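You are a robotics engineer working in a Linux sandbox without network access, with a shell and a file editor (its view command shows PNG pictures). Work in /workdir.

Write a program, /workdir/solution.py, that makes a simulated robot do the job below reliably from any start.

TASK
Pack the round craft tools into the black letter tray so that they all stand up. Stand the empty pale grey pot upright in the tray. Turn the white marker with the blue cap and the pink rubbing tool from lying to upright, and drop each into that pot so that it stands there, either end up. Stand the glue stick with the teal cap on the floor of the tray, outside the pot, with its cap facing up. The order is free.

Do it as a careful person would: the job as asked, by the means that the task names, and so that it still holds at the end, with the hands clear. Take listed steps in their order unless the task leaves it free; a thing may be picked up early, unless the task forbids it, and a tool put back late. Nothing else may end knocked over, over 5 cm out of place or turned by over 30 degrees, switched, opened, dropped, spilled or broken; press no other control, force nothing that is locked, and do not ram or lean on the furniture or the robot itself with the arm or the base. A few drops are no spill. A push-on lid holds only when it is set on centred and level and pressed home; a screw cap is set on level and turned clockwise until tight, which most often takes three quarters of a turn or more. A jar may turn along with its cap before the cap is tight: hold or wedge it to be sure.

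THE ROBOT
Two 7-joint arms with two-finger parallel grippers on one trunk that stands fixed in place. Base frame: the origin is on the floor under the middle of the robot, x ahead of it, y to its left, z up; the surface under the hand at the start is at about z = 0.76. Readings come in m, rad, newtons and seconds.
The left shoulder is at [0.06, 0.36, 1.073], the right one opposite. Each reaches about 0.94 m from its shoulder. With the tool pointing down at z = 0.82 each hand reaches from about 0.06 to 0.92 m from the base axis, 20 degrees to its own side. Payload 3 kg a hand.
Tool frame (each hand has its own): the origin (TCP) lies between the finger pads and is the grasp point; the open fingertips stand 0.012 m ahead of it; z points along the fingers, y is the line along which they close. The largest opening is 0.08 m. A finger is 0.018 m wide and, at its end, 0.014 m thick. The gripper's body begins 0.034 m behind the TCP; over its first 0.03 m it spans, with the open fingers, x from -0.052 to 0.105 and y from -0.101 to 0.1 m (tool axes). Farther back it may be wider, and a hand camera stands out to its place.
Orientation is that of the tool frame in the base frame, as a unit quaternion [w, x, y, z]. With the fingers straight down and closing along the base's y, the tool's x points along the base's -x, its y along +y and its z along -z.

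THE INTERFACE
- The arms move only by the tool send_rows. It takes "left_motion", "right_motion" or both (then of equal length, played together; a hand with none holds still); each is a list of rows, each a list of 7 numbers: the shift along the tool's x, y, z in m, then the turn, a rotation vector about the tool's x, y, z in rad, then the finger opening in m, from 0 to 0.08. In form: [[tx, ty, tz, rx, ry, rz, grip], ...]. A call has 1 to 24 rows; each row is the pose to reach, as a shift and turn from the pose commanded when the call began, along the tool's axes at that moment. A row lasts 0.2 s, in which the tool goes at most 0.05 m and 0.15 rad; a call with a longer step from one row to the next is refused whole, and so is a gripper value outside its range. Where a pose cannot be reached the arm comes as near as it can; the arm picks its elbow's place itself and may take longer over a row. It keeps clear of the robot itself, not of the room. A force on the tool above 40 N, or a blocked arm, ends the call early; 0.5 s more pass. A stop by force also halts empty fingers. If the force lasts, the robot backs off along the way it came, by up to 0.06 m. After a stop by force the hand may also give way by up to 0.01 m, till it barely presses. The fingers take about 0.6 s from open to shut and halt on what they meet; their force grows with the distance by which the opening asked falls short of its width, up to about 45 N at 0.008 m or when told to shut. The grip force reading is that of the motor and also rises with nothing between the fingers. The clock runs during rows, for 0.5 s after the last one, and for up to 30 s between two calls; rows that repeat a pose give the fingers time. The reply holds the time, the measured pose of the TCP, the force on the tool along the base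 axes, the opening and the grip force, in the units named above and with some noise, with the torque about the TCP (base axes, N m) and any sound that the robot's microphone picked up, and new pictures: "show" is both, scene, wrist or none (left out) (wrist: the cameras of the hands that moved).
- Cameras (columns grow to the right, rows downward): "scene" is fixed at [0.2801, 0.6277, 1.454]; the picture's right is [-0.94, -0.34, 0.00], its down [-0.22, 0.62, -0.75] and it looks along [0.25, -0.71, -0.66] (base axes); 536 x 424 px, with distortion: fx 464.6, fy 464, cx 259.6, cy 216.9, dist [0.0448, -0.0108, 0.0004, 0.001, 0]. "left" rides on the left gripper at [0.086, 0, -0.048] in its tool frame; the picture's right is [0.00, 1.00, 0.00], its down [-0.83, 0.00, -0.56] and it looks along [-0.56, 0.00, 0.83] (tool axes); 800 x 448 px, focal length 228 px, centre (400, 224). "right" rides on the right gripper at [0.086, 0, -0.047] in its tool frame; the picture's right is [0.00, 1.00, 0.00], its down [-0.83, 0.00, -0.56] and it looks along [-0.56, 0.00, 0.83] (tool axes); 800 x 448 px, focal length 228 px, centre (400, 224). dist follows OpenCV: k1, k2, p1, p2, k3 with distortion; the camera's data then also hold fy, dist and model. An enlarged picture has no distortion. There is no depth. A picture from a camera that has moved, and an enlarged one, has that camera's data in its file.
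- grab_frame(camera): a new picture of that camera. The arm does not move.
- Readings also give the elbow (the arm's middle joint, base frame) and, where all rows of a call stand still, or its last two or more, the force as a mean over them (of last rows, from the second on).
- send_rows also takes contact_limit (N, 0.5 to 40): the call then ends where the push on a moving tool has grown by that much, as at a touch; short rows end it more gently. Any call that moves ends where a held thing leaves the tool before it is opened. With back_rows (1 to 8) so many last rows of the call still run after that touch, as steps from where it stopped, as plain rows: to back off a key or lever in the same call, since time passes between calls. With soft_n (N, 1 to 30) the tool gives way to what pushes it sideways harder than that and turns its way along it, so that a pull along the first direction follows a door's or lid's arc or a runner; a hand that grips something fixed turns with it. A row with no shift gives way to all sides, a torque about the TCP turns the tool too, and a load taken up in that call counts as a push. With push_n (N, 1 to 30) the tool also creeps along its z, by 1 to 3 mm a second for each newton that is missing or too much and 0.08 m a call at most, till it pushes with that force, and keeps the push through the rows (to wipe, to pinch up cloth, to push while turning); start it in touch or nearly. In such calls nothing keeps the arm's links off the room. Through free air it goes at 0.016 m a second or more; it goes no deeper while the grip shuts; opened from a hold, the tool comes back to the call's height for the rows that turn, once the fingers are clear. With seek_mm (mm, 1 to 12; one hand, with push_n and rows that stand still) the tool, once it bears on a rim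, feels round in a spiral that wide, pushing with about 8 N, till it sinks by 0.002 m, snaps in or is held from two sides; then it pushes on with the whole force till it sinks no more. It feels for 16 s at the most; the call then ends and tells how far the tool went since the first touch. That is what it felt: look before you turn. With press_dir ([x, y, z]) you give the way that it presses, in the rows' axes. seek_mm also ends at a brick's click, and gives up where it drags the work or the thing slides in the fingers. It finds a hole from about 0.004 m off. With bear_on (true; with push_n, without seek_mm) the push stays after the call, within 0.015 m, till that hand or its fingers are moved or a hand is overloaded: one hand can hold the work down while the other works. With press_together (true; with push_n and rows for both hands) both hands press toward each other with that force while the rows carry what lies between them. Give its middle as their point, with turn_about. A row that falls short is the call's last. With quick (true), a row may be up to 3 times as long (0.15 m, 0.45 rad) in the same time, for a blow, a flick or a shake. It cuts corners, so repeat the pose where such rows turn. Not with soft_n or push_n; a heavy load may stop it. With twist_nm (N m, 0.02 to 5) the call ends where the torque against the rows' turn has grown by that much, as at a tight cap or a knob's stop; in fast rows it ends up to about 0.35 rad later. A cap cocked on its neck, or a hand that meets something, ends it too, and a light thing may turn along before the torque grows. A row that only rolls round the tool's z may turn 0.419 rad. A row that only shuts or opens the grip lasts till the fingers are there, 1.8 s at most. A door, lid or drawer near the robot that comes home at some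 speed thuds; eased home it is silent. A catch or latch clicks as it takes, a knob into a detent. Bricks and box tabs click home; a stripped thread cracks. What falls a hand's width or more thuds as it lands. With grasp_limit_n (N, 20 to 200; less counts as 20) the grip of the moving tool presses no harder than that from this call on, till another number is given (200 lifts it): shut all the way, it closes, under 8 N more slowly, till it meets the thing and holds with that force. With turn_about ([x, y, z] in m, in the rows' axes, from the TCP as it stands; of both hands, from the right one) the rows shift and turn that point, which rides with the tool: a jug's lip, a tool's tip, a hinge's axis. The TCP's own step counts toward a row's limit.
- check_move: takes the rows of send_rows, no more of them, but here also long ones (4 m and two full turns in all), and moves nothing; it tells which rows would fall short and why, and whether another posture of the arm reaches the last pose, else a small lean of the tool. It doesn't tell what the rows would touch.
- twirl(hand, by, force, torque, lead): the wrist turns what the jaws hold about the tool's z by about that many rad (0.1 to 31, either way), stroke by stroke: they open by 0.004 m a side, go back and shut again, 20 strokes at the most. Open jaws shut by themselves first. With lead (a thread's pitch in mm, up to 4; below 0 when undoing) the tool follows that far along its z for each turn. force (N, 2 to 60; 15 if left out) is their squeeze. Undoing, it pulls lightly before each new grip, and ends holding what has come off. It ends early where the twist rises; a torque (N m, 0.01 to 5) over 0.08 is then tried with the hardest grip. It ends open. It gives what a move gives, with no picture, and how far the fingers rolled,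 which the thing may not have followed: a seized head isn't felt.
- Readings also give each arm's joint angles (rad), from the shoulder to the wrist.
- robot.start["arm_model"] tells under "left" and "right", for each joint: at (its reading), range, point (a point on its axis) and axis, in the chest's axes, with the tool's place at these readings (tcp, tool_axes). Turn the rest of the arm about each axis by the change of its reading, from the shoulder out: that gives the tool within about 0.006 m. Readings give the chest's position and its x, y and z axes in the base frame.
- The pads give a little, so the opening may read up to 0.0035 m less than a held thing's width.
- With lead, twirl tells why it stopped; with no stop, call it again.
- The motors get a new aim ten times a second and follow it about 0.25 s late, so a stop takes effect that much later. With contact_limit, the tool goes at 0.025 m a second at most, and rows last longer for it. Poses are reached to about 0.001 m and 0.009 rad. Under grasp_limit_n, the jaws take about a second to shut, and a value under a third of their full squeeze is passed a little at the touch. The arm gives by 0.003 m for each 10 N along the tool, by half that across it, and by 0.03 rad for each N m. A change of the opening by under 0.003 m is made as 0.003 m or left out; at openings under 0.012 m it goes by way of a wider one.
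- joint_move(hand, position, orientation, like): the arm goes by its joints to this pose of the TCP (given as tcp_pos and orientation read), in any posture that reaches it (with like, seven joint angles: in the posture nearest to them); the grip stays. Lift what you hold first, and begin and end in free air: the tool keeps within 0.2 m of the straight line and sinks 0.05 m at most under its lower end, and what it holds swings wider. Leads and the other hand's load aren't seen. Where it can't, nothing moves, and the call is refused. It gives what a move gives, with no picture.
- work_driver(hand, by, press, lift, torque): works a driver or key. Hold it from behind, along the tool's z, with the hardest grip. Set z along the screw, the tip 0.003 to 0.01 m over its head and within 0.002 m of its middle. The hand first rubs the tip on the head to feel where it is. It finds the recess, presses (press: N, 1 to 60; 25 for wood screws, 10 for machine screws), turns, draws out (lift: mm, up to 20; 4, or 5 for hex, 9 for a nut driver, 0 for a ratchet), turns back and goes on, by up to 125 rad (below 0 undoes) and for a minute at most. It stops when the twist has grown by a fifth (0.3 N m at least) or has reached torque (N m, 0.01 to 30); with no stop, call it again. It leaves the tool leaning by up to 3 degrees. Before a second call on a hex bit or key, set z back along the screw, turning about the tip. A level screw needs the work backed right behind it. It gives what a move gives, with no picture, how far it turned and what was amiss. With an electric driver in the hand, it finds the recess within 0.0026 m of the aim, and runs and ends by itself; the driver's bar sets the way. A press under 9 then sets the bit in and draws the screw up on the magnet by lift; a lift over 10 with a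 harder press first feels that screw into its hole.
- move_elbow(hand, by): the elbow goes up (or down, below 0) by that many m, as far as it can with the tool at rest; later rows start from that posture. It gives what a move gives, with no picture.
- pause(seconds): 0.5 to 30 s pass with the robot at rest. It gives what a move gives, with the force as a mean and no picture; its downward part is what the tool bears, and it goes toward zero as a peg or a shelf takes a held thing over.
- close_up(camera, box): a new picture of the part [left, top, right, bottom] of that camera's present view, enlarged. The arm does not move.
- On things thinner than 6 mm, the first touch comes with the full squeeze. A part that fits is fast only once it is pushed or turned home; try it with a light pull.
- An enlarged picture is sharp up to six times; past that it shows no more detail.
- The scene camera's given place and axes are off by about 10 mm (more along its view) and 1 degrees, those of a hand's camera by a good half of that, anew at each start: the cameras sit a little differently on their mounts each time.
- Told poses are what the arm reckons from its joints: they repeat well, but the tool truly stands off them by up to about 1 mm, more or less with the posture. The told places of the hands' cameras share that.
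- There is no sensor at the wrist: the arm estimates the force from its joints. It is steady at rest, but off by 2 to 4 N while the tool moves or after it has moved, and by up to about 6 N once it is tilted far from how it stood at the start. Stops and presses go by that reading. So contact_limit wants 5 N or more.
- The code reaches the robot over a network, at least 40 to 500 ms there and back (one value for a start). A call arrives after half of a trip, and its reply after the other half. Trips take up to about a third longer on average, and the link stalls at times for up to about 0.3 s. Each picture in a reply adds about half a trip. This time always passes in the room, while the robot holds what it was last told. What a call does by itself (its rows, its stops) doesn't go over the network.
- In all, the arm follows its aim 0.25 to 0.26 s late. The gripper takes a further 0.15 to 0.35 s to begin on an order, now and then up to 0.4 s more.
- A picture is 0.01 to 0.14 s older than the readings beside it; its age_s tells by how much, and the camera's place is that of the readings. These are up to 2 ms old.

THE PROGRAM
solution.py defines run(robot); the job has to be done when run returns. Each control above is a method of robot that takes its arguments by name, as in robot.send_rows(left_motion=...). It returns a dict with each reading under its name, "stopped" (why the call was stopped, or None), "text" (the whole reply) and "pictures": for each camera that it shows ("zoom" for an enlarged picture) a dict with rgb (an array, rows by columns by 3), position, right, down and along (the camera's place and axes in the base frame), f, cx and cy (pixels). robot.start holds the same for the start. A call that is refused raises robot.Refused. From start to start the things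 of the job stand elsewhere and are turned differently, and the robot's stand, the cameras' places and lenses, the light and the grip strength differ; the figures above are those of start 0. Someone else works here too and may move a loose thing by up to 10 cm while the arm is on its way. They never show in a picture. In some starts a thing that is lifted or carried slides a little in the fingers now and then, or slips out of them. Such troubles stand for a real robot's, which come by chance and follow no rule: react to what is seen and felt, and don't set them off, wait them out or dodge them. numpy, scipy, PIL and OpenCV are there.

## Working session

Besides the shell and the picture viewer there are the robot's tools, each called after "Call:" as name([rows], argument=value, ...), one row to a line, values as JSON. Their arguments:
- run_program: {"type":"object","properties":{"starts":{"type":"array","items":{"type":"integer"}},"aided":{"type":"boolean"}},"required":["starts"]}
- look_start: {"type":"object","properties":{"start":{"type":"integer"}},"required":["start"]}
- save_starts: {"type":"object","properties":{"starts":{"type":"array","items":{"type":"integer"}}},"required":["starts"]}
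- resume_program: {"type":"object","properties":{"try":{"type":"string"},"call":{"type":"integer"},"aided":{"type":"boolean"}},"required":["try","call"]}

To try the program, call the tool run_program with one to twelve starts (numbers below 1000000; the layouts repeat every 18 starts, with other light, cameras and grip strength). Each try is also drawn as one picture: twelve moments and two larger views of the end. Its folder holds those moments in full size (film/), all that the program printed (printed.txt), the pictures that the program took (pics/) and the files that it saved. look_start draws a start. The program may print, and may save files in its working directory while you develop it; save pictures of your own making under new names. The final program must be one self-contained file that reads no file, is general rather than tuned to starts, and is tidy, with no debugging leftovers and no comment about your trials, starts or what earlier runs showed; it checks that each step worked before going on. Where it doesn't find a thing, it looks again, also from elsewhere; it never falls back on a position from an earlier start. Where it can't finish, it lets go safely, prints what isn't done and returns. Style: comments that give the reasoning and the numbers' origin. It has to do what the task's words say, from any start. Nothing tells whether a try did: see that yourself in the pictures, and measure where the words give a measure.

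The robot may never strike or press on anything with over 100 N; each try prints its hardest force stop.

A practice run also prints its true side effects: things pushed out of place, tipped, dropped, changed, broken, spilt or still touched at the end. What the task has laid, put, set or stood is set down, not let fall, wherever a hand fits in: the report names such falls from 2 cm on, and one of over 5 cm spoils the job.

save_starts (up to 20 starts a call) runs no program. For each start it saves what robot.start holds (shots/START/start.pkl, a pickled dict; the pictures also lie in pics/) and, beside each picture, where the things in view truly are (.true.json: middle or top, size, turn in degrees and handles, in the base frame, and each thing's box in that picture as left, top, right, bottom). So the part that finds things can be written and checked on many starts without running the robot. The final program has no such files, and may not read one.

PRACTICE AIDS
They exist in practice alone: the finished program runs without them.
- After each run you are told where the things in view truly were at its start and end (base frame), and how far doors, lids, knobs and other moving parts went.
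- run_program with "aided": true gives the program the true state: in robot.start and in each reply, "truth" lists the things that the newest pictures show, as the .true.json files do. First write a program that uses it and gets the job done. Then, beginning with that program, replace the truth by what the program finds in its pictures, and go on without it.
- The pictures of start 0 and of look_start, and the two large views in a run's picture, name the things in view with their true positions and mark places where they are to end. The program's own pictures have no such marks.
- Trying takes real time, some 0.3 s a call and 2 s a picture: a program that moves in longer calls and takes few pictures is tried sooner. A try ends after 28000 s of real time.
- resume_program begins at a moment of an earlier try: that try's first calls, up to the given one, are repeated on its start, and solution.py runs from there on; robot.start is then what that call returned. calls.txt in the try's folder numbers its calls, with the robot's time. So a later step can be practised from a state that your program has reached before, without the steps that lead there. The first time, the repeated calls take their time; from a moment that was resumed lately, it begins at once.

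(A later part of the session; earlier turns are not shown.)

```bash
cd /workdir && cat src/10_head.py src/20_shapes.py src/30_view.py src/50_arm.py
```

```text
"""Pack the round craft tools into the letter tray so that they all stand up.

Each hand first looks at the table from five sides, which calibrates its camera and finds the
tray and the four things. Then one thing after the other is found afresh, gripped, carried low,
measured in the hand, set down and checked. Every step starts from what is seen at that moment,
so a thing that was moved, slid or fell is simply dealt with again where it now is.

Lengths are in metres and angles in radians. A tool pose is [x, y, z, yaw, pitch, roll]: with
all angles zero the fingers point down and the camera looks ahead; pitch lifts the camera's side.
"""
from dataclasses import dataclass
from functools import cached_property
from itertools import combinations, product

import cv2
import numpy as np
from scipy.optimize import least_squares
from scipy.spatial import cKDTree
from scipy.spatial.transform import Rotation

TABLE = 0.76                       # height of the work surface, from the robot's description
UP = np.array([0.0, 0.0, 1.0])
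LEVEL = np.array([1.0, 1.0, 0.0])  # multiplying by it drops a vector's height
FINGERS_DOWN = np.diag([-1.0, 1.0, -1.0])
CAMERA_ON_TOOL = np.array([0.086, 0.0, -0.048])
RANDOM = np.random.default_rng(0)


# ---------------------------------------------------------------------------------- geometry

def norm(v):
    return np.linalg.norm(v, axis=-1)


def unit(v):
    return v / (norm(v)[..., None] + 1e-12)


def dot(a, b):
    return (a * b).sum(-1)


def heading(angle):
    return np.stack([np.cos(angle), np.sin(angle), np.zeros_like(angle)], -1)


def bearing(v):
    return np.arctan2(v[..., 1], v[..., 0])


def wrap(angle):
    return (angle + np.pi) % (2 * np.pi) - np.pi


def full_turn(count):
    return np.arange(count) * 2 * np.pi / count


def interpolate(at, marks, rows):
    return np.column_stack([np.interp(at, marks, column) for column in rows.T])


def across(axis):
    """Two unit vectors square to an axis and to each other; the first is level."""
    side = heading(bearing(axis) + np.pi / 2)
    return side, np.cross(axis, side)


def tool_axes(pose):
    return Rotation.from_euler('ZYX', pose[..., 3:]).as_matrix() @ FINGERS_DOWN


def tool_angles(axes):
    m = axes @ FINGERS_DOWN
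    return np.stack([np.arctan2(m[..., 1, 0], m[..., 0, 0]), -np.arcsin(np.clip(m[..., 2, 0], -1, 1)),
                     np.arctan2(m[..., 2, 1], m[..., 2, 2])], -1)


def carried(points, poses):
    """Where points of the tool frame are at each of many poses."""
    return poses[:, None, :3] + points @ tool_axes(poses).transpose(0, 2, 1)


def camera_pose(place, yaw, pitch):
    """The tool pose that brings the hand camera to a place."""
    pose = np.array([*place, yaw, pitch, 0.0])
    pose[:3] -= tool_axes(pose) @ CAMERA_ON_TOOL
    return pose


def shifted(pose, shift):
    return pose + np.concatenate([shift, np.zeros_like(shift)], -1)


def turn_between(one, other):
    """An upper bound on the angle between two poses."""
    change = other - one
    return norm(change[..., 3:5]) + np.abs(change[..., 5])


# ------------------------------------------------------------------------------------ shapes

def hand_boxes(opening):
    """The hand as boxes [low corner, high corner] in the tool frame: six for the fingers, then
    the body, its wider back, the cable box, the camera and its bracket. The sizes are from the
    robot's description, with the details measured in pictures of the hand."""
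    half = opening / 2
    finger = np.array([[(-0.009, half, -0.008), (0.009, half + 0.014, 0.012)],
                       [(-0.010, half + 0.007, -0.020), (0.010, half + 0.022, -0.008)],
                       [(-0.011, half + 0.011, -0.036), (0.011, half + 0.027, -0.020)]])
    rest = [[(-0.022, -0.104, -0.060), (0.022, 0.104, -0.034)],
            [(-0.031, -0.106, -0.110), (0.031, 0.106, -0.060)],
            [(-0.052, -0.022, -0.085), (-0.022, 0.022, -0.044)],
            [(0.075, -0.014, -0.085), (0.112, 0.014, -0.047)],
            [(0.022, -0.014, -0.110), (0.090, 0.014, -0.070)]]
    return np.sort(np.vstack([finger, finger * [1, -1, 1], rest]), axis=1)


def box_points(box, step):
    """A grid of points that fills a box; a step beyond its size gives just the corners."""
    lines = [np.linspace(a, b, int(np.ceil((b - a) / step)) + 1) for a, b in zip(*box)]
    return np.stack(np.meshgrid(*lines), -1).reshape(-1, 3)


@dataclass(frozen=True)
class Kind:
    """A thing's build. Bands are (colour, from, to), measured along its axis from the foot. Shares
    tell how much each band, and then the test of a rim, paddle or wall, counts in finding it."""
    name: str
    length: float
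    radius: float
    bands: tuple
    shares: tuple

    @property
    def vivid(self):
        return [band for band in self.bands if band[0] != 'white']

    @property
    def mark(self):
        """The middle of the main band: the place on a thing that pictures fix best."""
        return np.mean(self.bands[0][1:]) if self.bands else self.length / 2


# All sizes were measured in calibrated pictures and by the opening of the fingers.
POT = Kind('pot', 0.095, 0.040, (('grey', 0.0, 0.095),), (0.6, 0.4))
RUBBER = Kind('rubbing tool', 0.120, 0.005, (('pink', 0.042, 0.110),), (0.7, 0.3))
MARKER = Kind('marker', 0.135, 0.009, (('blue', 0.088, 0.135), ('blue', 0.0, 0.009), ('white', 0.009, 0.088)),
              (0.45, 0.25, 0.3))
GLUE = Kind('glue stick', 0.097, 0.012, (('teal', 0.060, 0.095), ('white', 0.0195, 0.060), ('white', 0.0, 0.016)),
            (0.6, 0.25, 0.15))
TRAY = Kind('tray', 0.300, 0.110, (), (1.0,))  # its radius is half its width; its axis points to the open end
RODS = (RUBBER, MARKER)
POT_WALL = 0.004
TRAY_HEIGHT, TRAY_FLOOR, TRAY_LIP, TRAY_GAP = 0.065, 0.004, 0.012, 0.078  # gap: half the opening
TRAY_FLARE = 0.08  # the walls lean out by this much for each metre of height


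@dataclass(eq=False)
class Thing:
    """Where a thing is: its middle, and its axis from the foot to the cap, tip or mouth."""
    kind: Kind
    middle: np.ndarray
    axis: np.ndarray
    score: float = 0.0

    def at(self, along):
        return self.middle + np.multiply.outer(along - self.kind.length / 2, self.axis)

    @property
    def tilt(self):
        return np.arccos(np.clip(self.axis[2], -1, 1))

    @property
    def lies(self):
        return abs(self.axis[2]) < 0.7

    @property
    def mark(self):
        return self.at(self.kind.mark)

    @property
    def ends(self):
        return self.at(np.array([0.0, self.kind.length]))

    def into(self, pose):
        """The same thing, told in the frame of a tool at that pose."""
        axes = tool_axes(pose)
        return Thing(self.kind, (self.middle - pose[:3]) @ axes, self.axis @ axes, self.score)

    def out_of(self, pose):
        axes = tool_axes(pose)
        return Thing(self.kind, pose[:3] + axes @ self.middle, axes @ self.axis, self.score)

    def distance_to(self, other):
        return norm(self.ends - other.ends).max()

    def surface(self, step=0.007):
        """Points on its surface, closer together than a finger is thick."""
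        side, up = across(self.axis)
        length, radius = self.kind.length, self.kind.radius
        if self.kind is TRAY:
            x, y, z = length / 2, radius, TRAY_HEIGHT
            plates = [[(-x, y, 0), (x, y, z)], [(-x, -y, 0), (x, -y, z)], [(-x, -y, 0), (-x, y, z)],
                      [(x, TRAY_GAP, 0), (x, y, z)], [(x, -y, 0), (x, -TRAY_GAP, z)],
                      [(x, -y, 0), (x, y, TRAY_LIP)]]
            points = np.vstack([box_points(plate, step) for plate in plates])
            points[:, :2] *= 1 - (0.0015 + TRAY_FLARE * (z - points[:, 2:])) / [x, y]  # mid-wall
            return self.middle + points @ [self.axis, side, up]
        ring = heading(full_turn(int(2 * np.pi * radius / step) + 4))[:, :2] @ [side, up] * radius
        return (self.at(np.linspace(0, length, int(length / step) + 2))[:, None] + ring).reshape(-1, 3)


def pierces(rod, pot):
    """Whether a rod would overlap the pot's wall, or stand within it."""
    spine = rod.at(np.linspace(0, rod.kind.length, 15)) - pot.middle
    along = spine @ pot.axis
    return bool(((np.abs(along) < POT.length / 2) & (norm(spine - np.outer(along, pot.axis)) < POT.radius + 0.003)).any())


def depth_in_tray(tray, points):
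    """How far points are inside the tray's walls, seen from above; below zero is outside."""
    offset = points - tray.middle
    return np.minimum(TRAY.length / 2 - np.abs(offset @ tray.axis),
                      TRAY.radius - np.abs(offset @ across(tray.axis)[0]))


# ---------------------------------------------------------------------------------- pictures

def ramp(value, zero, one):
    return np.clip((value - zero) / (one - zero), 0, 1)


def sample(image, pixels):
    """An image's values at pixels (rows, columns, 2); zero outside it."""
    return cv2.remap(image, pixels.astype(np.float32), None, cv2.INTER_LINEAR)


def table_grid(xs, ys, step, height=TABLE):
    x, y = np.meshgrid(np.arange(*xs, step), np.arange(*ys, step), indexing='ij')
    return np.stack([x, y, np.full_like(x, height)], -1)


class Camera:
    """What is learnt about a hand camera: how it sits on its mount, and the table's colour in it."""

    def __init__(self):
        self.mount = np.zeros(6)  # shift and turn, in the camera's own axes
        self.table_colour = np.full(3, 128.0)


class View:
    """One picture of a hand camera, with its geometry and its colour classes."""

    def __init__(self, picture, camera, pose, width):
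        self.rgb, self.camera, self.pose, self.width = picture['rgb'], camera, pose, width
        self.told_place = np.array(picture['position'])
        self.told_axes = np.column_stack([picture['right'], picture['down'], picture['along']])
        self.focal = picture['f']
        self.centre = np.array([picture['cx'], picture['cy']]) - 0.5  # as an index of the array

    @property
    def place(self):
        return self.told_place + self.told_axes @ self.camera.mount[:3]

    @property
    def axes(self):
        return self.told_axes @ cv2.Rodrigues(self.camera.mount[3:])[0]

    def project(self, points):
        local = (points - self.place) @ self.axes
        return self.centre + self.focal * local[..., :2] / np.maximum(local[..., 2:], 1e-3)

    def ground(self, pixels, height):
        """Where the rays through pixels reach a height."""
        slopes = (pixels - self.centre) / self.focal
        rays = np.concatenate([slopes, np.ones_like(slopes[..., :1])], -1) @ self.axes.T
        return self.place + rays * ((height - self.place[2]) / np.minimum(rays[..., 2], -1e-3))[..., None]

    @cached_property
    def free(self):
        """One where the hand itself is not in the way. The margin of 3 mm covers the few
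        millimetres by which the fingers differ from their boxes."""
        mask = np.ones(self.rgb.shape[:2], np.float32)
        for box in hand_boxes(self.width)[:7] + np.array([[-0.003], [0.003]]):
            corners = self.pose[:3] + box_points(box, 1.0) @ tool_axes(self.pose).T
            cv2.fillConvexPoly(mask, cv2.convexHull(self.project(corners).astype(np.int32)), 0)
        return mask

    @cached_property
    def tones(self):
        """Lightness, greenness and blueness as logarithms of the ratio to the table's colour, in
        which a camera's gain and colour cast cancel. The 0.12 quiets the grain in dark parts."""
        smooth = cv2.GaussianBlur(self.rgb.astype(np.float32), (0, 0), 0.7)
        red, green, blue = np.log(smooth / self.camera.table_colour + 0.12).transpose(2, 0, 1) - np.log(1.12)
        return np.dstack([(red + green + blue) / 3, green - (red + blue) / 2, blue - red]).astype(np.float32)

    @cached_property
    def colours(self):
        """How surely each pixel has each colour. The ramps lie about halfway between the table's
        tones (zero) and those measured on the things, as (greenness, blueness): pot (0.04, -0.07),
        marker cap (-0.08, 0.65), glue cap (0.3, 0.55), rubbing tool (-0.8, -0.33)."""
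        light, green, blue = self.tones.transpose(2, 0, 1)
        return {
            'grey': (ramp(green, 0.012, 0.026) * ramp(green, 0.11, 0.08) * ramp(blue, 0.01, -0.02)
                     * ramp(blue, -0.18, -0.13) * ramp(light, -1.3, -1.0)),
            'white': ramp(light, -0.3, 0.1) * ramp(blue, -0.01, -0.04) * ramp(np.hypot(green, blue), 0.2, 0.14),
            'blue': ramp(blue, 0.2, 0.4) * ramp(green, 0.1, 0.03) * ramp(green, -0.3, -0.2),
            'teal': ramp(green, 0.08, 0.18) * ramp(blue, 0.12, 0.3),
            'pink': ramp(green, -0.2, -0.5) * ramp(blue, -0.7, -0.55) * ramp(blue, 0.1, 0.0)}


# ------------------------------------------------------------------------------------- an arm

FREE_HEIGHT = TABLE + 0.24  # joint moves may sag by 0.05 m and still clear the marker in the pot
BALL_RADII = np.array([0.06, 0.055, 0.055, 0.05, 0.05, 0.08, 0.08])  # wrist, flange and forearm


class Arm:
    """One arm: its latest readings, its kinematics and its moves."""

    def __init__(self, robot, name):
        self.robot, self.name, self.camera = robot, name, Camera()
        model = robot.start['arm_model'][name]
        chest, frame = np.array(robot.start['chest position']), np.array(robot.start['chest axes'])
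        self.home_joints, self.limits = np.array(model['at']), np.array(model['range']).T
        self.pivots, self.spindles = chest + model['point'] @ frame, unit(model['axis'] @ frame)
        self.home_place, self.home_axes = chest + model['tcp'] @ frame, (model['tool_axes'] @ frame).T
        self.shoulder, self.side = self.pivots[0], np.sign(self.pivots[0, 1])
        self.pose, self.opening = np.zeros(6), 0.08
        self.read(robot.start)

    def read(self, reply):
        """Take in a reply. The yaw is counted on past half a turn, as the wrist does."""
        angles = tool_angles(Rotation.from_quat(np.roll(reply[self.name + '_orientation'], -1)).as_matrix())
        angles[0] = self.pose[3] + wrap(angles[0] - self.pose[3])
        self.pose = np.r_[reply[self.name + '_tcp_pos'], angles]
        self.width = reply[self.name + '_width']
        return reply.get('stopped')

    def forward(self, joints):
        """The tool's place and axes, and each joint's pivot and spindle, for many postures."""
        turn, shift = np.tile(np.eye(3), (len(joints), 1, 1)), np.zeros((len(joints), 3))
        pivots, spindles = [], []
        for change, pivot, spindle in zip((joints - self.home_joints).T, self.pivots, self.spindles):
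            pivots.append(turn @ pivot + shift)
            spindles.append(turn @ spindle)
            turn = turn @ Rotation.from_rotvec(np.outer(change, spindle)).as_matrix()
            shift = pivots[-1] - turn @ pivot
        return turn @ self.home_place + shift, turn @ self.home_axes, np.stack(pivots, 1), np.stack(spindles, 1)

    def solve(self, poses):
        """Elbow-up postures for many poses, by damped least squares from the posture at the start.
        Gives the joints, the strain (0 with 0.5 rad to spare in every joint, 1 at a limit, 2 or more
        where the arm can't go) and the middles of balls that cover the wrist and forearm."""
        places, axes = poses[:, :3], tool_axes(poses)
        swing = bearing(places - self.shoulder) - bearing(self.home_place - self.shoulder)
        joints = np.tile(self.home_joints, (len(poses), 1))
        joints[:, 0] += swing * self.spindles[0, 2]
        joints[:, 6] += (poses[:, 3] - tool_angles(self.home_axes)[0] - swing) * self.spindles[6, 2]
        low, high = self.limits[0] + 0.05, self.limits[1] - 0.05
        low[3], low[5] = 0.5, 0.2  # elbow and wrist stay bent, away from their singularities
        for _ in range(40):
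            joints = np.clip(joints, low, high)
            place, turn, pivots, spindles = self.forward(joints)
            # A lever of 0.3 m makes turns comparable with shifts.
            miss = np.c_[places - place, 0.3 * Rotation.from_matrix(axes @ turn.transpose(0, 2, 1)).as_rotvec()]
            rates = np.concatenate([np.cross(spindles, place[:, None] - pivots), 0.3 * spindles], 2)
            step = rates @ np.linalg.solve(rates.transpose(0, 2, 1) @ rates + 1e-3 * np.eye(6), miss[..., None])
            joints = joints + step[..., 0] / np.maximum(1, np.abs(step).max(1) / 0.2)
        wrist, hinge, fingers = pivots[:, 5], spindles[:, 5], turn[:, :, 2]
        forearm = unit(pivots[:, 3] - wrist)
        balls = np.stack([wrist, wrist + 0.07 * hinge, wrist - 0.07 * hinge, place - 0.15 * fingers,
                          place - 0.22 * fingers, wrist + 0.1 * forearm, wrist + 0.2 * forearm], 1)
        spare = np.minimum(joints - low, high - joints).min(1)
        # The robot keeps these balls 0.13 m from the axis of its other arm's base.
        to_other = (norm((balls - self.shoulder * [1, -1, 1]) * LEVEL) - BALL_RADII).min(1)
        return joints, ramp(spare, 0.5, 0.0) ** 2 + norm(miss) / 0.001 + 4 * ramp(to_other, 0.2, 0.115) ** 2, balls

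    def send(self, rows, **limits):
        return self.read(self.robot.send_rows(**{self.name + '_motion': rows}, **limits))

    def move(self, *way, step=0.04, **limits):
        """Go through poses, by `step` and 0.13 rad a row at most. Gives why it stopped, or None."""
        path = []
        for start, end in zip((self.pose,) + way, way):
            rows = max(norm((end - start)[:3]) / step, turn_between(start, end) / 0.13)
            path += list(np.linspace(start, end, int(rows) + 2)[1:])
        for part in np.array_split(np.array(path), (len(path) + 23) // 24):
            axes = tool_axes(self.pose)
            turns = Rotation.from_matrix(axes.T @ tool_axes(part)).as_rotvec()
            rows = np.c_[(part[:, :3] - self.pose[:3]) @ axes, turns, np.full(len(part), self.opening)]
            stopped = self.send(rows.tolist(), **limits)
            if stopped:
                return stopped
            if norm((self.pose - part[-1])[:3]) > 0.008 or turn_between(self.pose, part[-1]) > 0.05:
                return 'fell short'
        return None

    def rise(self, by, step=0.02):
        return self.move(shifted(self.pose, by * UP), step=step)

    def stroke(self, shift, pressing):
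        """Draw the fingertips slowly along the table. Pressing, they first get a second to bear down
        with 6 N, which is safely more than the force reading's error."""
        if not pressing:
            return self.move(shifted(self.pose, shift), step=0.004, contact_limit=8)
        shares = np.r_[np.zeros(6), np.linspace(0, 1, 12)]
        return self.send([[*share * shift @ tool_axes(self.pose), 0, 0, 0, self.opening] for share in shares],
                         push_n=6, press_dir=(-UP @ tool_axes(self.pose)).tolist())

    def grip(self, opening):
        self.opening = float(opening)
        return self.send([[0, 0, 0, 0, 0, 0, self.opening]])

    def swing(self, goal):
        """Take the empty hand to a pose by way of free air. Going by the joints renews the planned
        posture, from which the elbow drifts over many rows."""
        if self.pose[2] < FREE_HEIGHT - 0.005:
            self.rise(FREE_HEIGHT - self.pose[2], step=0.04)
        high = shifted(goal, UP * max(0.0, FREE_HEIGHT - goal[2]))
        try:
            reply = self.robot.joint_move(
                hand=self.name, position=high[:3].tolist(), like=self.solve(high[None])[0][0].tolist(),
                orientation=np.roll(Rotation.from_matrix(tool_axes(high)).as_quat(), 1).tolist())
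            self.pose = high
            stopped = self.read(reply)
        except self.robot.Refused:
            stopped = self.move(high)
        return stopped or (self.move(goal) if goal[2] < FREE_HEIGHT else None)

    def park(self):
        """Wait high up at the arm's own side, out of the other arm's way."""
        rest = np.array([0.42, 0.7 * self.side, 1.1, 0.0, 0.3, 0.0])
        if norm((self.pose - rest)[:3]) > 0.02:
            self.swing(rest)

    def look(self):
        picture = self.robot.grab_frame(camera=self.name)['pictures'][self.name]
        return View(picture, self.camera, self.pose, self.width)
```

```bash
cd /workdir && python dev/brief.py runs/015_start101 runs/015_start94 runs/015_start85 ; cat dev/state.py; cat dev/leans.py; python dev/leans.py 'runs/015*'
```

```text
== runs/015_start101
 33.2 CHOOSE pot ('left', ([.611, .045, .841, .524, . , .]), .029, .0)
 113.4 CHOOSE rubbing tool ('left', ([.799, .119, .782, -2.455, .565, .]), .034, .05)
 169.7 CHOOSE marker ('left', ([.541, .152, .777, -2.449, .635, .]), .042, .05)
 229.7 #36 search mar [.554 -.179 .825] tilt 31 yaw -140 sc .62 ERR [-1 0 -5] tilt 59 z [.767, .892] seen 4
 229.7 CHOOSE glue stick ('left', ([.487, .01 , .841, .175, . , .]), .048, .0)
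 296.1 #49 search rub [.553 -.192 .82] tilt 20 yaw -104 sc .39 ERR [0 0 -4] tilt 112 z [.765, .882] seen 3
 296.1 #49 potsearch rub [.553 -.193 .823] tilt 20 yaw -109 sc .39 ERR [0 -1 -1] tilt 112 z [.765, .882] seen 3
== runs/015_start94
 35.0 CHOOSE pot ('right', ([.56 , .134, .841, .698, . , .]), .029, .0)
 111.1 CHOOSE rubbing tool ('left', ([.799, .019, .781, -2.465, .555, -.]), .034, .05)
 166.5 CHOOSE rubbing tool ('right', ([.533, -.432, .857, -1.708, .087, -.088]), .018, .51)
 182.4 STOP stopped in row 8 (right hand): the force on the tool changed by as muc short by [. -. .007 . .004 .003] {'step': .005, 'contact_limit': 8} [-1.0, -1.2, -.4]
 182.4 PICK FAILED
 196.0 CHOOSE marker ('left', ([.604, .242, .775, -.838, .65 , .]), .042, .05)
 231.6 #38 inhand d [2. . 8.] .1 mar [.538 -.411 .945] tilt 173 yaw 104 sc .34 ERR [0 -1 -2] tilt 81 z [.879, 1.015]
 231.6 DELIVER final False
 243.8 #39 inhand d [-4. . 7.] .14 mar [.584 .152 .791] tilt 98 yaw 120 sc .41 ERR [-2 1 -1] tilt 5 z [.777, .807]
 246.5 SLIP
 252.8 lower False -.3
 280.2 CHOOSE marker ('right', ([.581, .169, .775, -.811, .643, .]), .042, .05)
 303.0 SLIP
 315.6 CHOOSE marker ('right', ([.54 , .11 , .776, 2.563, .641, .]), .042, .05)
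 339.2 SLIP
 353.1 CHOOSE marker ('right', ([.693, -.136, .775, -.623, .642, .]), .042, .05)
 403.4 CHOOSE glue stick ('right', ([.498, -.045, .841, 2.094, . , .]), .048, .0)
== runs/015_start85
 37.2 CHOOSE pot ('left', ([.599, -.043, .841, -. , . , .]), .029, .0)
 116.8 CHOOSE rubbing tool ('left', ([.749, .068, .782, -2.459, .566, -.]), .034, .05)
 142.4 SLIP
 159.2 CHOOSE rubbing tool ('left', ([.669, -.004, .778, -2.307, .781, .]), .034, .05)
 172.3 #28 track GONE was .02/1.00
 172.3 PICK FAILED
 190.5 CHOOSE rubbing tool ('left', ([.647, .074, .775, -1.505, .626, .]), .034, .05)
 242.5 CHOOSE rubbing tool ('left', ([.475, -.22 , .858, -2.552, .146, -.098]), .018, .52)
 263.5 STOP stopped in row 8 (left hand): the force on the tool changed by as much short by [. -. .006 .003 . -.002] {'step': .005, 'contact_limit': 8} [.5, 1.0, 1.3]
 263.5 PICK FAILED
 280.4 CHOOSE rubbing tool ('left', ([.479, -.217, .851, -2.404, -.032, -.]), .018, .42)
 298.4 STOP stopped in row 8 (left hand): the force on the tool changed by as much short by [.001 -. .013 .002 -.001 -.004] {'step': .005, 'contact_limit': 8} [-.3, .1, -
 298.4 PICK FAILED
 314.8 CHOOSE marker ('right', ([.452, .081, .775, 1.937, .646, .]), .042, .05)
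 368.7 #62 search mar [.475 -.229 .83] tilt 10 yaw -165 sc .41 ERR [-12 -6 -3] tilt 72 z [.765, .9] seen 4
 368.7 CHOOSE glue stick ('right', ([.375, .03 , .842, 3.491, -.925, .]), .048, .05)
"""offline Job from a run's survey"""
exec(open('dev/off.py').read())
for f in sorted(glob.glob('src/[567]*.py')): exec(compile(open(f).read(),f,'exec'))
def job_of(d):
    L=pickle.load(open(d+'/log.pkl','rb'))
    class R: start=L[-1][2]
    j=Job(R); V=log_views(d)[:10]
    for k in (TRAY,)+ORDER: j.identify(k,V)
    j.table=TableMap(V,list(j.things.values())); return j
def show(c): return c and (c[0].name,c[1].pose.round(2).tolist(),round(float(c[1].cost),2))
"""true rest of the rods in the pot after each look: height of the middle, and offset from the pot's axis along/across the release lean"""
import sys,glob,pickle,numpy as np
for d in sorted(sum((glob.glob(p) for p in sys.argv[1:]),[])):
    L=pickle.load(open(d+'/log.pkl','rb')); out={'burnisher':[],'marker pen':[]}; yaw={}; last=None
    for e in [e for e in L if len(e)==7]:
        tr={t['name']:t for t in e[4] or []}
        if e[2]=='deliver': last=e[5]
        if e[2]!='inspect' or 'brush pot' not in tr: continue
        for n in out:
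            if n in tr:
                o=np.array(tr[n]['centre'])-tr['brush pot']['centre']
                if np.hypot(*o[:2])<.04 and tr[n]['centre'][2]>.8:
                    y=yaw.setdefault(n,last[3]); c,s=np.cos(y),np.sin(y)
                    r=(round((tr[n]['foot_top_z'][1]-.76)*1000),round((o[0]*c+o[1]*s)*1000),round((o[1]*c-o[0]*s)*1000))
                    if not out[n] or np.abs(np.subtract(r,out[n][-1])).max()>2: out[n].append(r)
    print(d[5:],*(f'{n[:3]} '+'>'.join('%d(%d,%d)'%r for r in v) for n,v in out.items()))
015_start101 bur 120(13,2)>122(16,2) mar 132(7,-4)
015_start77 bur 119(13,4)>123(16,4) mar 134(5,-8)
015_start85 bur 111(-3,-7)>114(-4,-11) mar 140(7,17)
015_start86 bur 109(1,-10)>108(-2,-13) mar 139(-2,3)
015_start91 bur 113(-2,-5)>128(-12,11) mar 142(7,-2)
015_start94 bur 112(-3,-6)>115(-2,8) mar 138(11,11)
```

```bash
cd /workdir && python dev/leans.py 'runs/013*' 'runs/014*' ; python dev/brief.py runs/014_start101 runs/015_start91; grep -n "rub" runs/014_start101/out.txt | cut -c1-190 | tail -14
```

```text
013_start72 bur 126(22,4) mar 143(1,-22)
013_start73 bur  mar 143(21,0)
013_start74 bur 127(26,5) mar 143(0,-18)
013_start79 bur 125(20,4) mar 143(1,17)
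013_start80 bur 127(21,3) mar 138(11,-4)
013_start82 bur 113(2,1) mar 143(0,-21)
013_start83 bur 122(18,2) mar 143(1,-24)
013_start84 bur 127(24,2) mar 141(12,7)
013_start89 bur 127(22,4) mar 143(-1,17)
013_start91 bur  mar 142(18,-1)
013_start94 bur 125(20,3) mar 143(4,20)
013_start96 bur 125(21,5) mar 143(-1,-21)
014_start100 bur 127(18,1) mar 143(1,-22)
014_start101 bur 108(4,-4) mar 143(1,17)
014_start107 bur 127(22,4) mar 143(2,-20)
014_start109 bur 128(16,0) mar 143(3,21)
014_start77 bur 126(22,5) mar 143(5,-21)
014_start78 bur 129(18,-2) mar 144(13,-20)
014_start81 bur 128(15,-2) mar 143(1,-21)
014_start85 bur 126(25,5) mar 143(3,-20)
014_start86 bur 126(22,8) mar 141(13,7)
014_start87 bur 127(20,3) mar 141(16,1)
014_start88 bur 126(20,6) mar 143(4,-20)
014_start93 bur 126(21,6) mar 141(17,-4)
== runs/014_start101
 34.6 CHOOSE pot ('left', ([.629, -.026, .841, -. , . , .]), .029, .0)
 71.6 #11 track GONE was .08/.85
 71.6 PICK FAILED
 85.8 CHOOSE pot ('left', ([.589, -. , .841, .175, . , .]), .029, .0)
 136.9 CHOOSE rubbing tool ('left', ([.799, .118, .782, -2.456, .565, -.]), .034, .05)
 189.4 CHOOSE marker ('left', ([.54 , .154, .776, -2.449, .649, -.]), .042, .05)
 250.8 CHOOSE glue stick ('right', ([.487, .009, .841, 3.665, -.925, .]), .048, .05)
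== runs/015_start91
 33.5 #9 search tra [.462 -.499 .76] tilt 90 yaw -103 sc .32 ERR [0 -3] tilt 0 z [.76, .825] seen False
 51.0 CHOOSE pot ('right', ([.566, -.037, .842, .524, . , .]), .029, .0)
 118.0 CHOOSE rubbing tool ('left', ([.749, .069, .781, -2.46 , .547, .]), .034, .05)
 178.3 CHOOSE rubbing tool ('right', ([.495, -.436, .852, -.683, .099, -.09]), .018, .51)
 227.8 CHOOSE marker ('right', ([.42 , .231, .777, 2.484, .647, .]), .042, .05)
 252.2 SLIP
 266.2 CHOOSE marker ('right', ([.541, -.048, .775, -.831, .648, .]), .042, .05)
 286.2 SLIP
 300.3 CHOOSE marker ('right', ([.542, -.047, .775, -.838, .661, -.]), .042, .05)
 331.1 #61 inhand d [-1. . -1.] .0 mar [.483 -.425 .952] tilt 13 yaw 105 sc .34 ERR [1 -5 1] tilt 75 z [.883, 1.019]
 354.0 #65 search rub [.477 -.388 .821] tilt 165 yaw 26 sc .31 ERR [-1 19 -6] tilt 99 z [.766, .888] seen 1
 354.0 #65 potsearch rub [.467 -.408 .824] tilt 19 yaw 92 sc .25 ERR [-11 -1 -3] tilt 99 z [.766, .888] seen 2
 354.0 CHOOSE glue stick ('right', ([.416, .068, .841, 1.571, -.925, .]), .048, .05)
 376.0 #69 inhand d [-. . -.] .0 glu [.416 .069 .837] tilt 0 yaw -150 sc .25 ERR [0 2 -1] tilt 0 z [.79, .887]
 417.2 #78 search rub [.472 -.389 .824] tilt 8 yaw -127 sc .31 ERR [-6 18 -3] tilt 99 z [.766, .888] seen 2
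 417.2 #78 potsearch rub [.465 -.414 .82] tilt 158 yaw -83 sc .28 ERR [-13 -7 -7] tilt 99 z [.766, .888] seen 1
31: 151.8   #26 track rub [0.816 0.132 0.771] tilt 85 yaw -141 sc 0.62 ERR [-3  4 -1] tilt 3 z [0.764, 0.78] was 0.91/1.00
32: 154.3   #27 track rub [0.817 0.132 0.771] tilt 85 yaw -141 sc 0.59 ERR [-2  4 -1] tilt 3 z [0.764, 0.78] was 0.87/1.00
34: 158.9   #28 inhand d [-0.  0. -0.] 0.0 rub [0.816 0.132 0.801] tilt 85 yaw -141 sc 0.48 ERR [-3  5 -1] tilt 3 z [0.794, 0.811]
36: 166.5   #29 inhand d [ 0. -0.  0.] 0.0 rub [ 0.524 -0.17   0.943] tilt 10 yaw -136 sc 0.46 ERR [-4  4 -2] tilt 78 z [0.884, 1.005]
40: 189.4   #33 search rub [ 0.529 -0.162  0.813] tilt 40 yaw -124 sc 0.64 ERR [ 4  2 -1] tilt 121 z [0.76, 0.868] seen 4
41: 189.4   #33 potsearch rub [ 0.526 -0.165  0.816] tilt 33 yaw -125 sc 0.55 ERR [ 1 -1  2] tilt 121 z [0.76, 0.868] seen 4
43: 189.4   done: ['pot', 'rub']
55: 250.8   #42 search rub [ 0.526 -0.168  0.815] tilt 30 yaw -131 sc 0.58 ERR [ 1 -4  1] tilt 121 z [0.76, 0.868] seen 4
56: 250.8   #42 potsearch rub [ 0.526 -0.168  0.816] tilt 31 yaw -129 sc 0.57 ERR [ 1 -4  2] tilt 121 z [0.76, 0.868] seen 4
60: 250.8   done: ['pot', 'rub', 'mar']
75: 307.2   done: ['pot', 'rub', 'mar', 'glu']
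77: 322.1   #55 search rub [ 0.527 -0.167  0.813] tilt 30 yaw -129 sc 0.57 ERR [ 2 -3 -1] tilt 121 z [0.76, 0.868] seen 4
78: 322.1   #55 potsearch rub [ 0.525 -0.168  0.817] tilt 28 yaw -128 sc 0.54 ERR [ 0 -4  3] tilt 121 z [0.76, 0.868] seen 4
82: 322.1   done: ['pot', 'rub', 'mar', 'glu']
```

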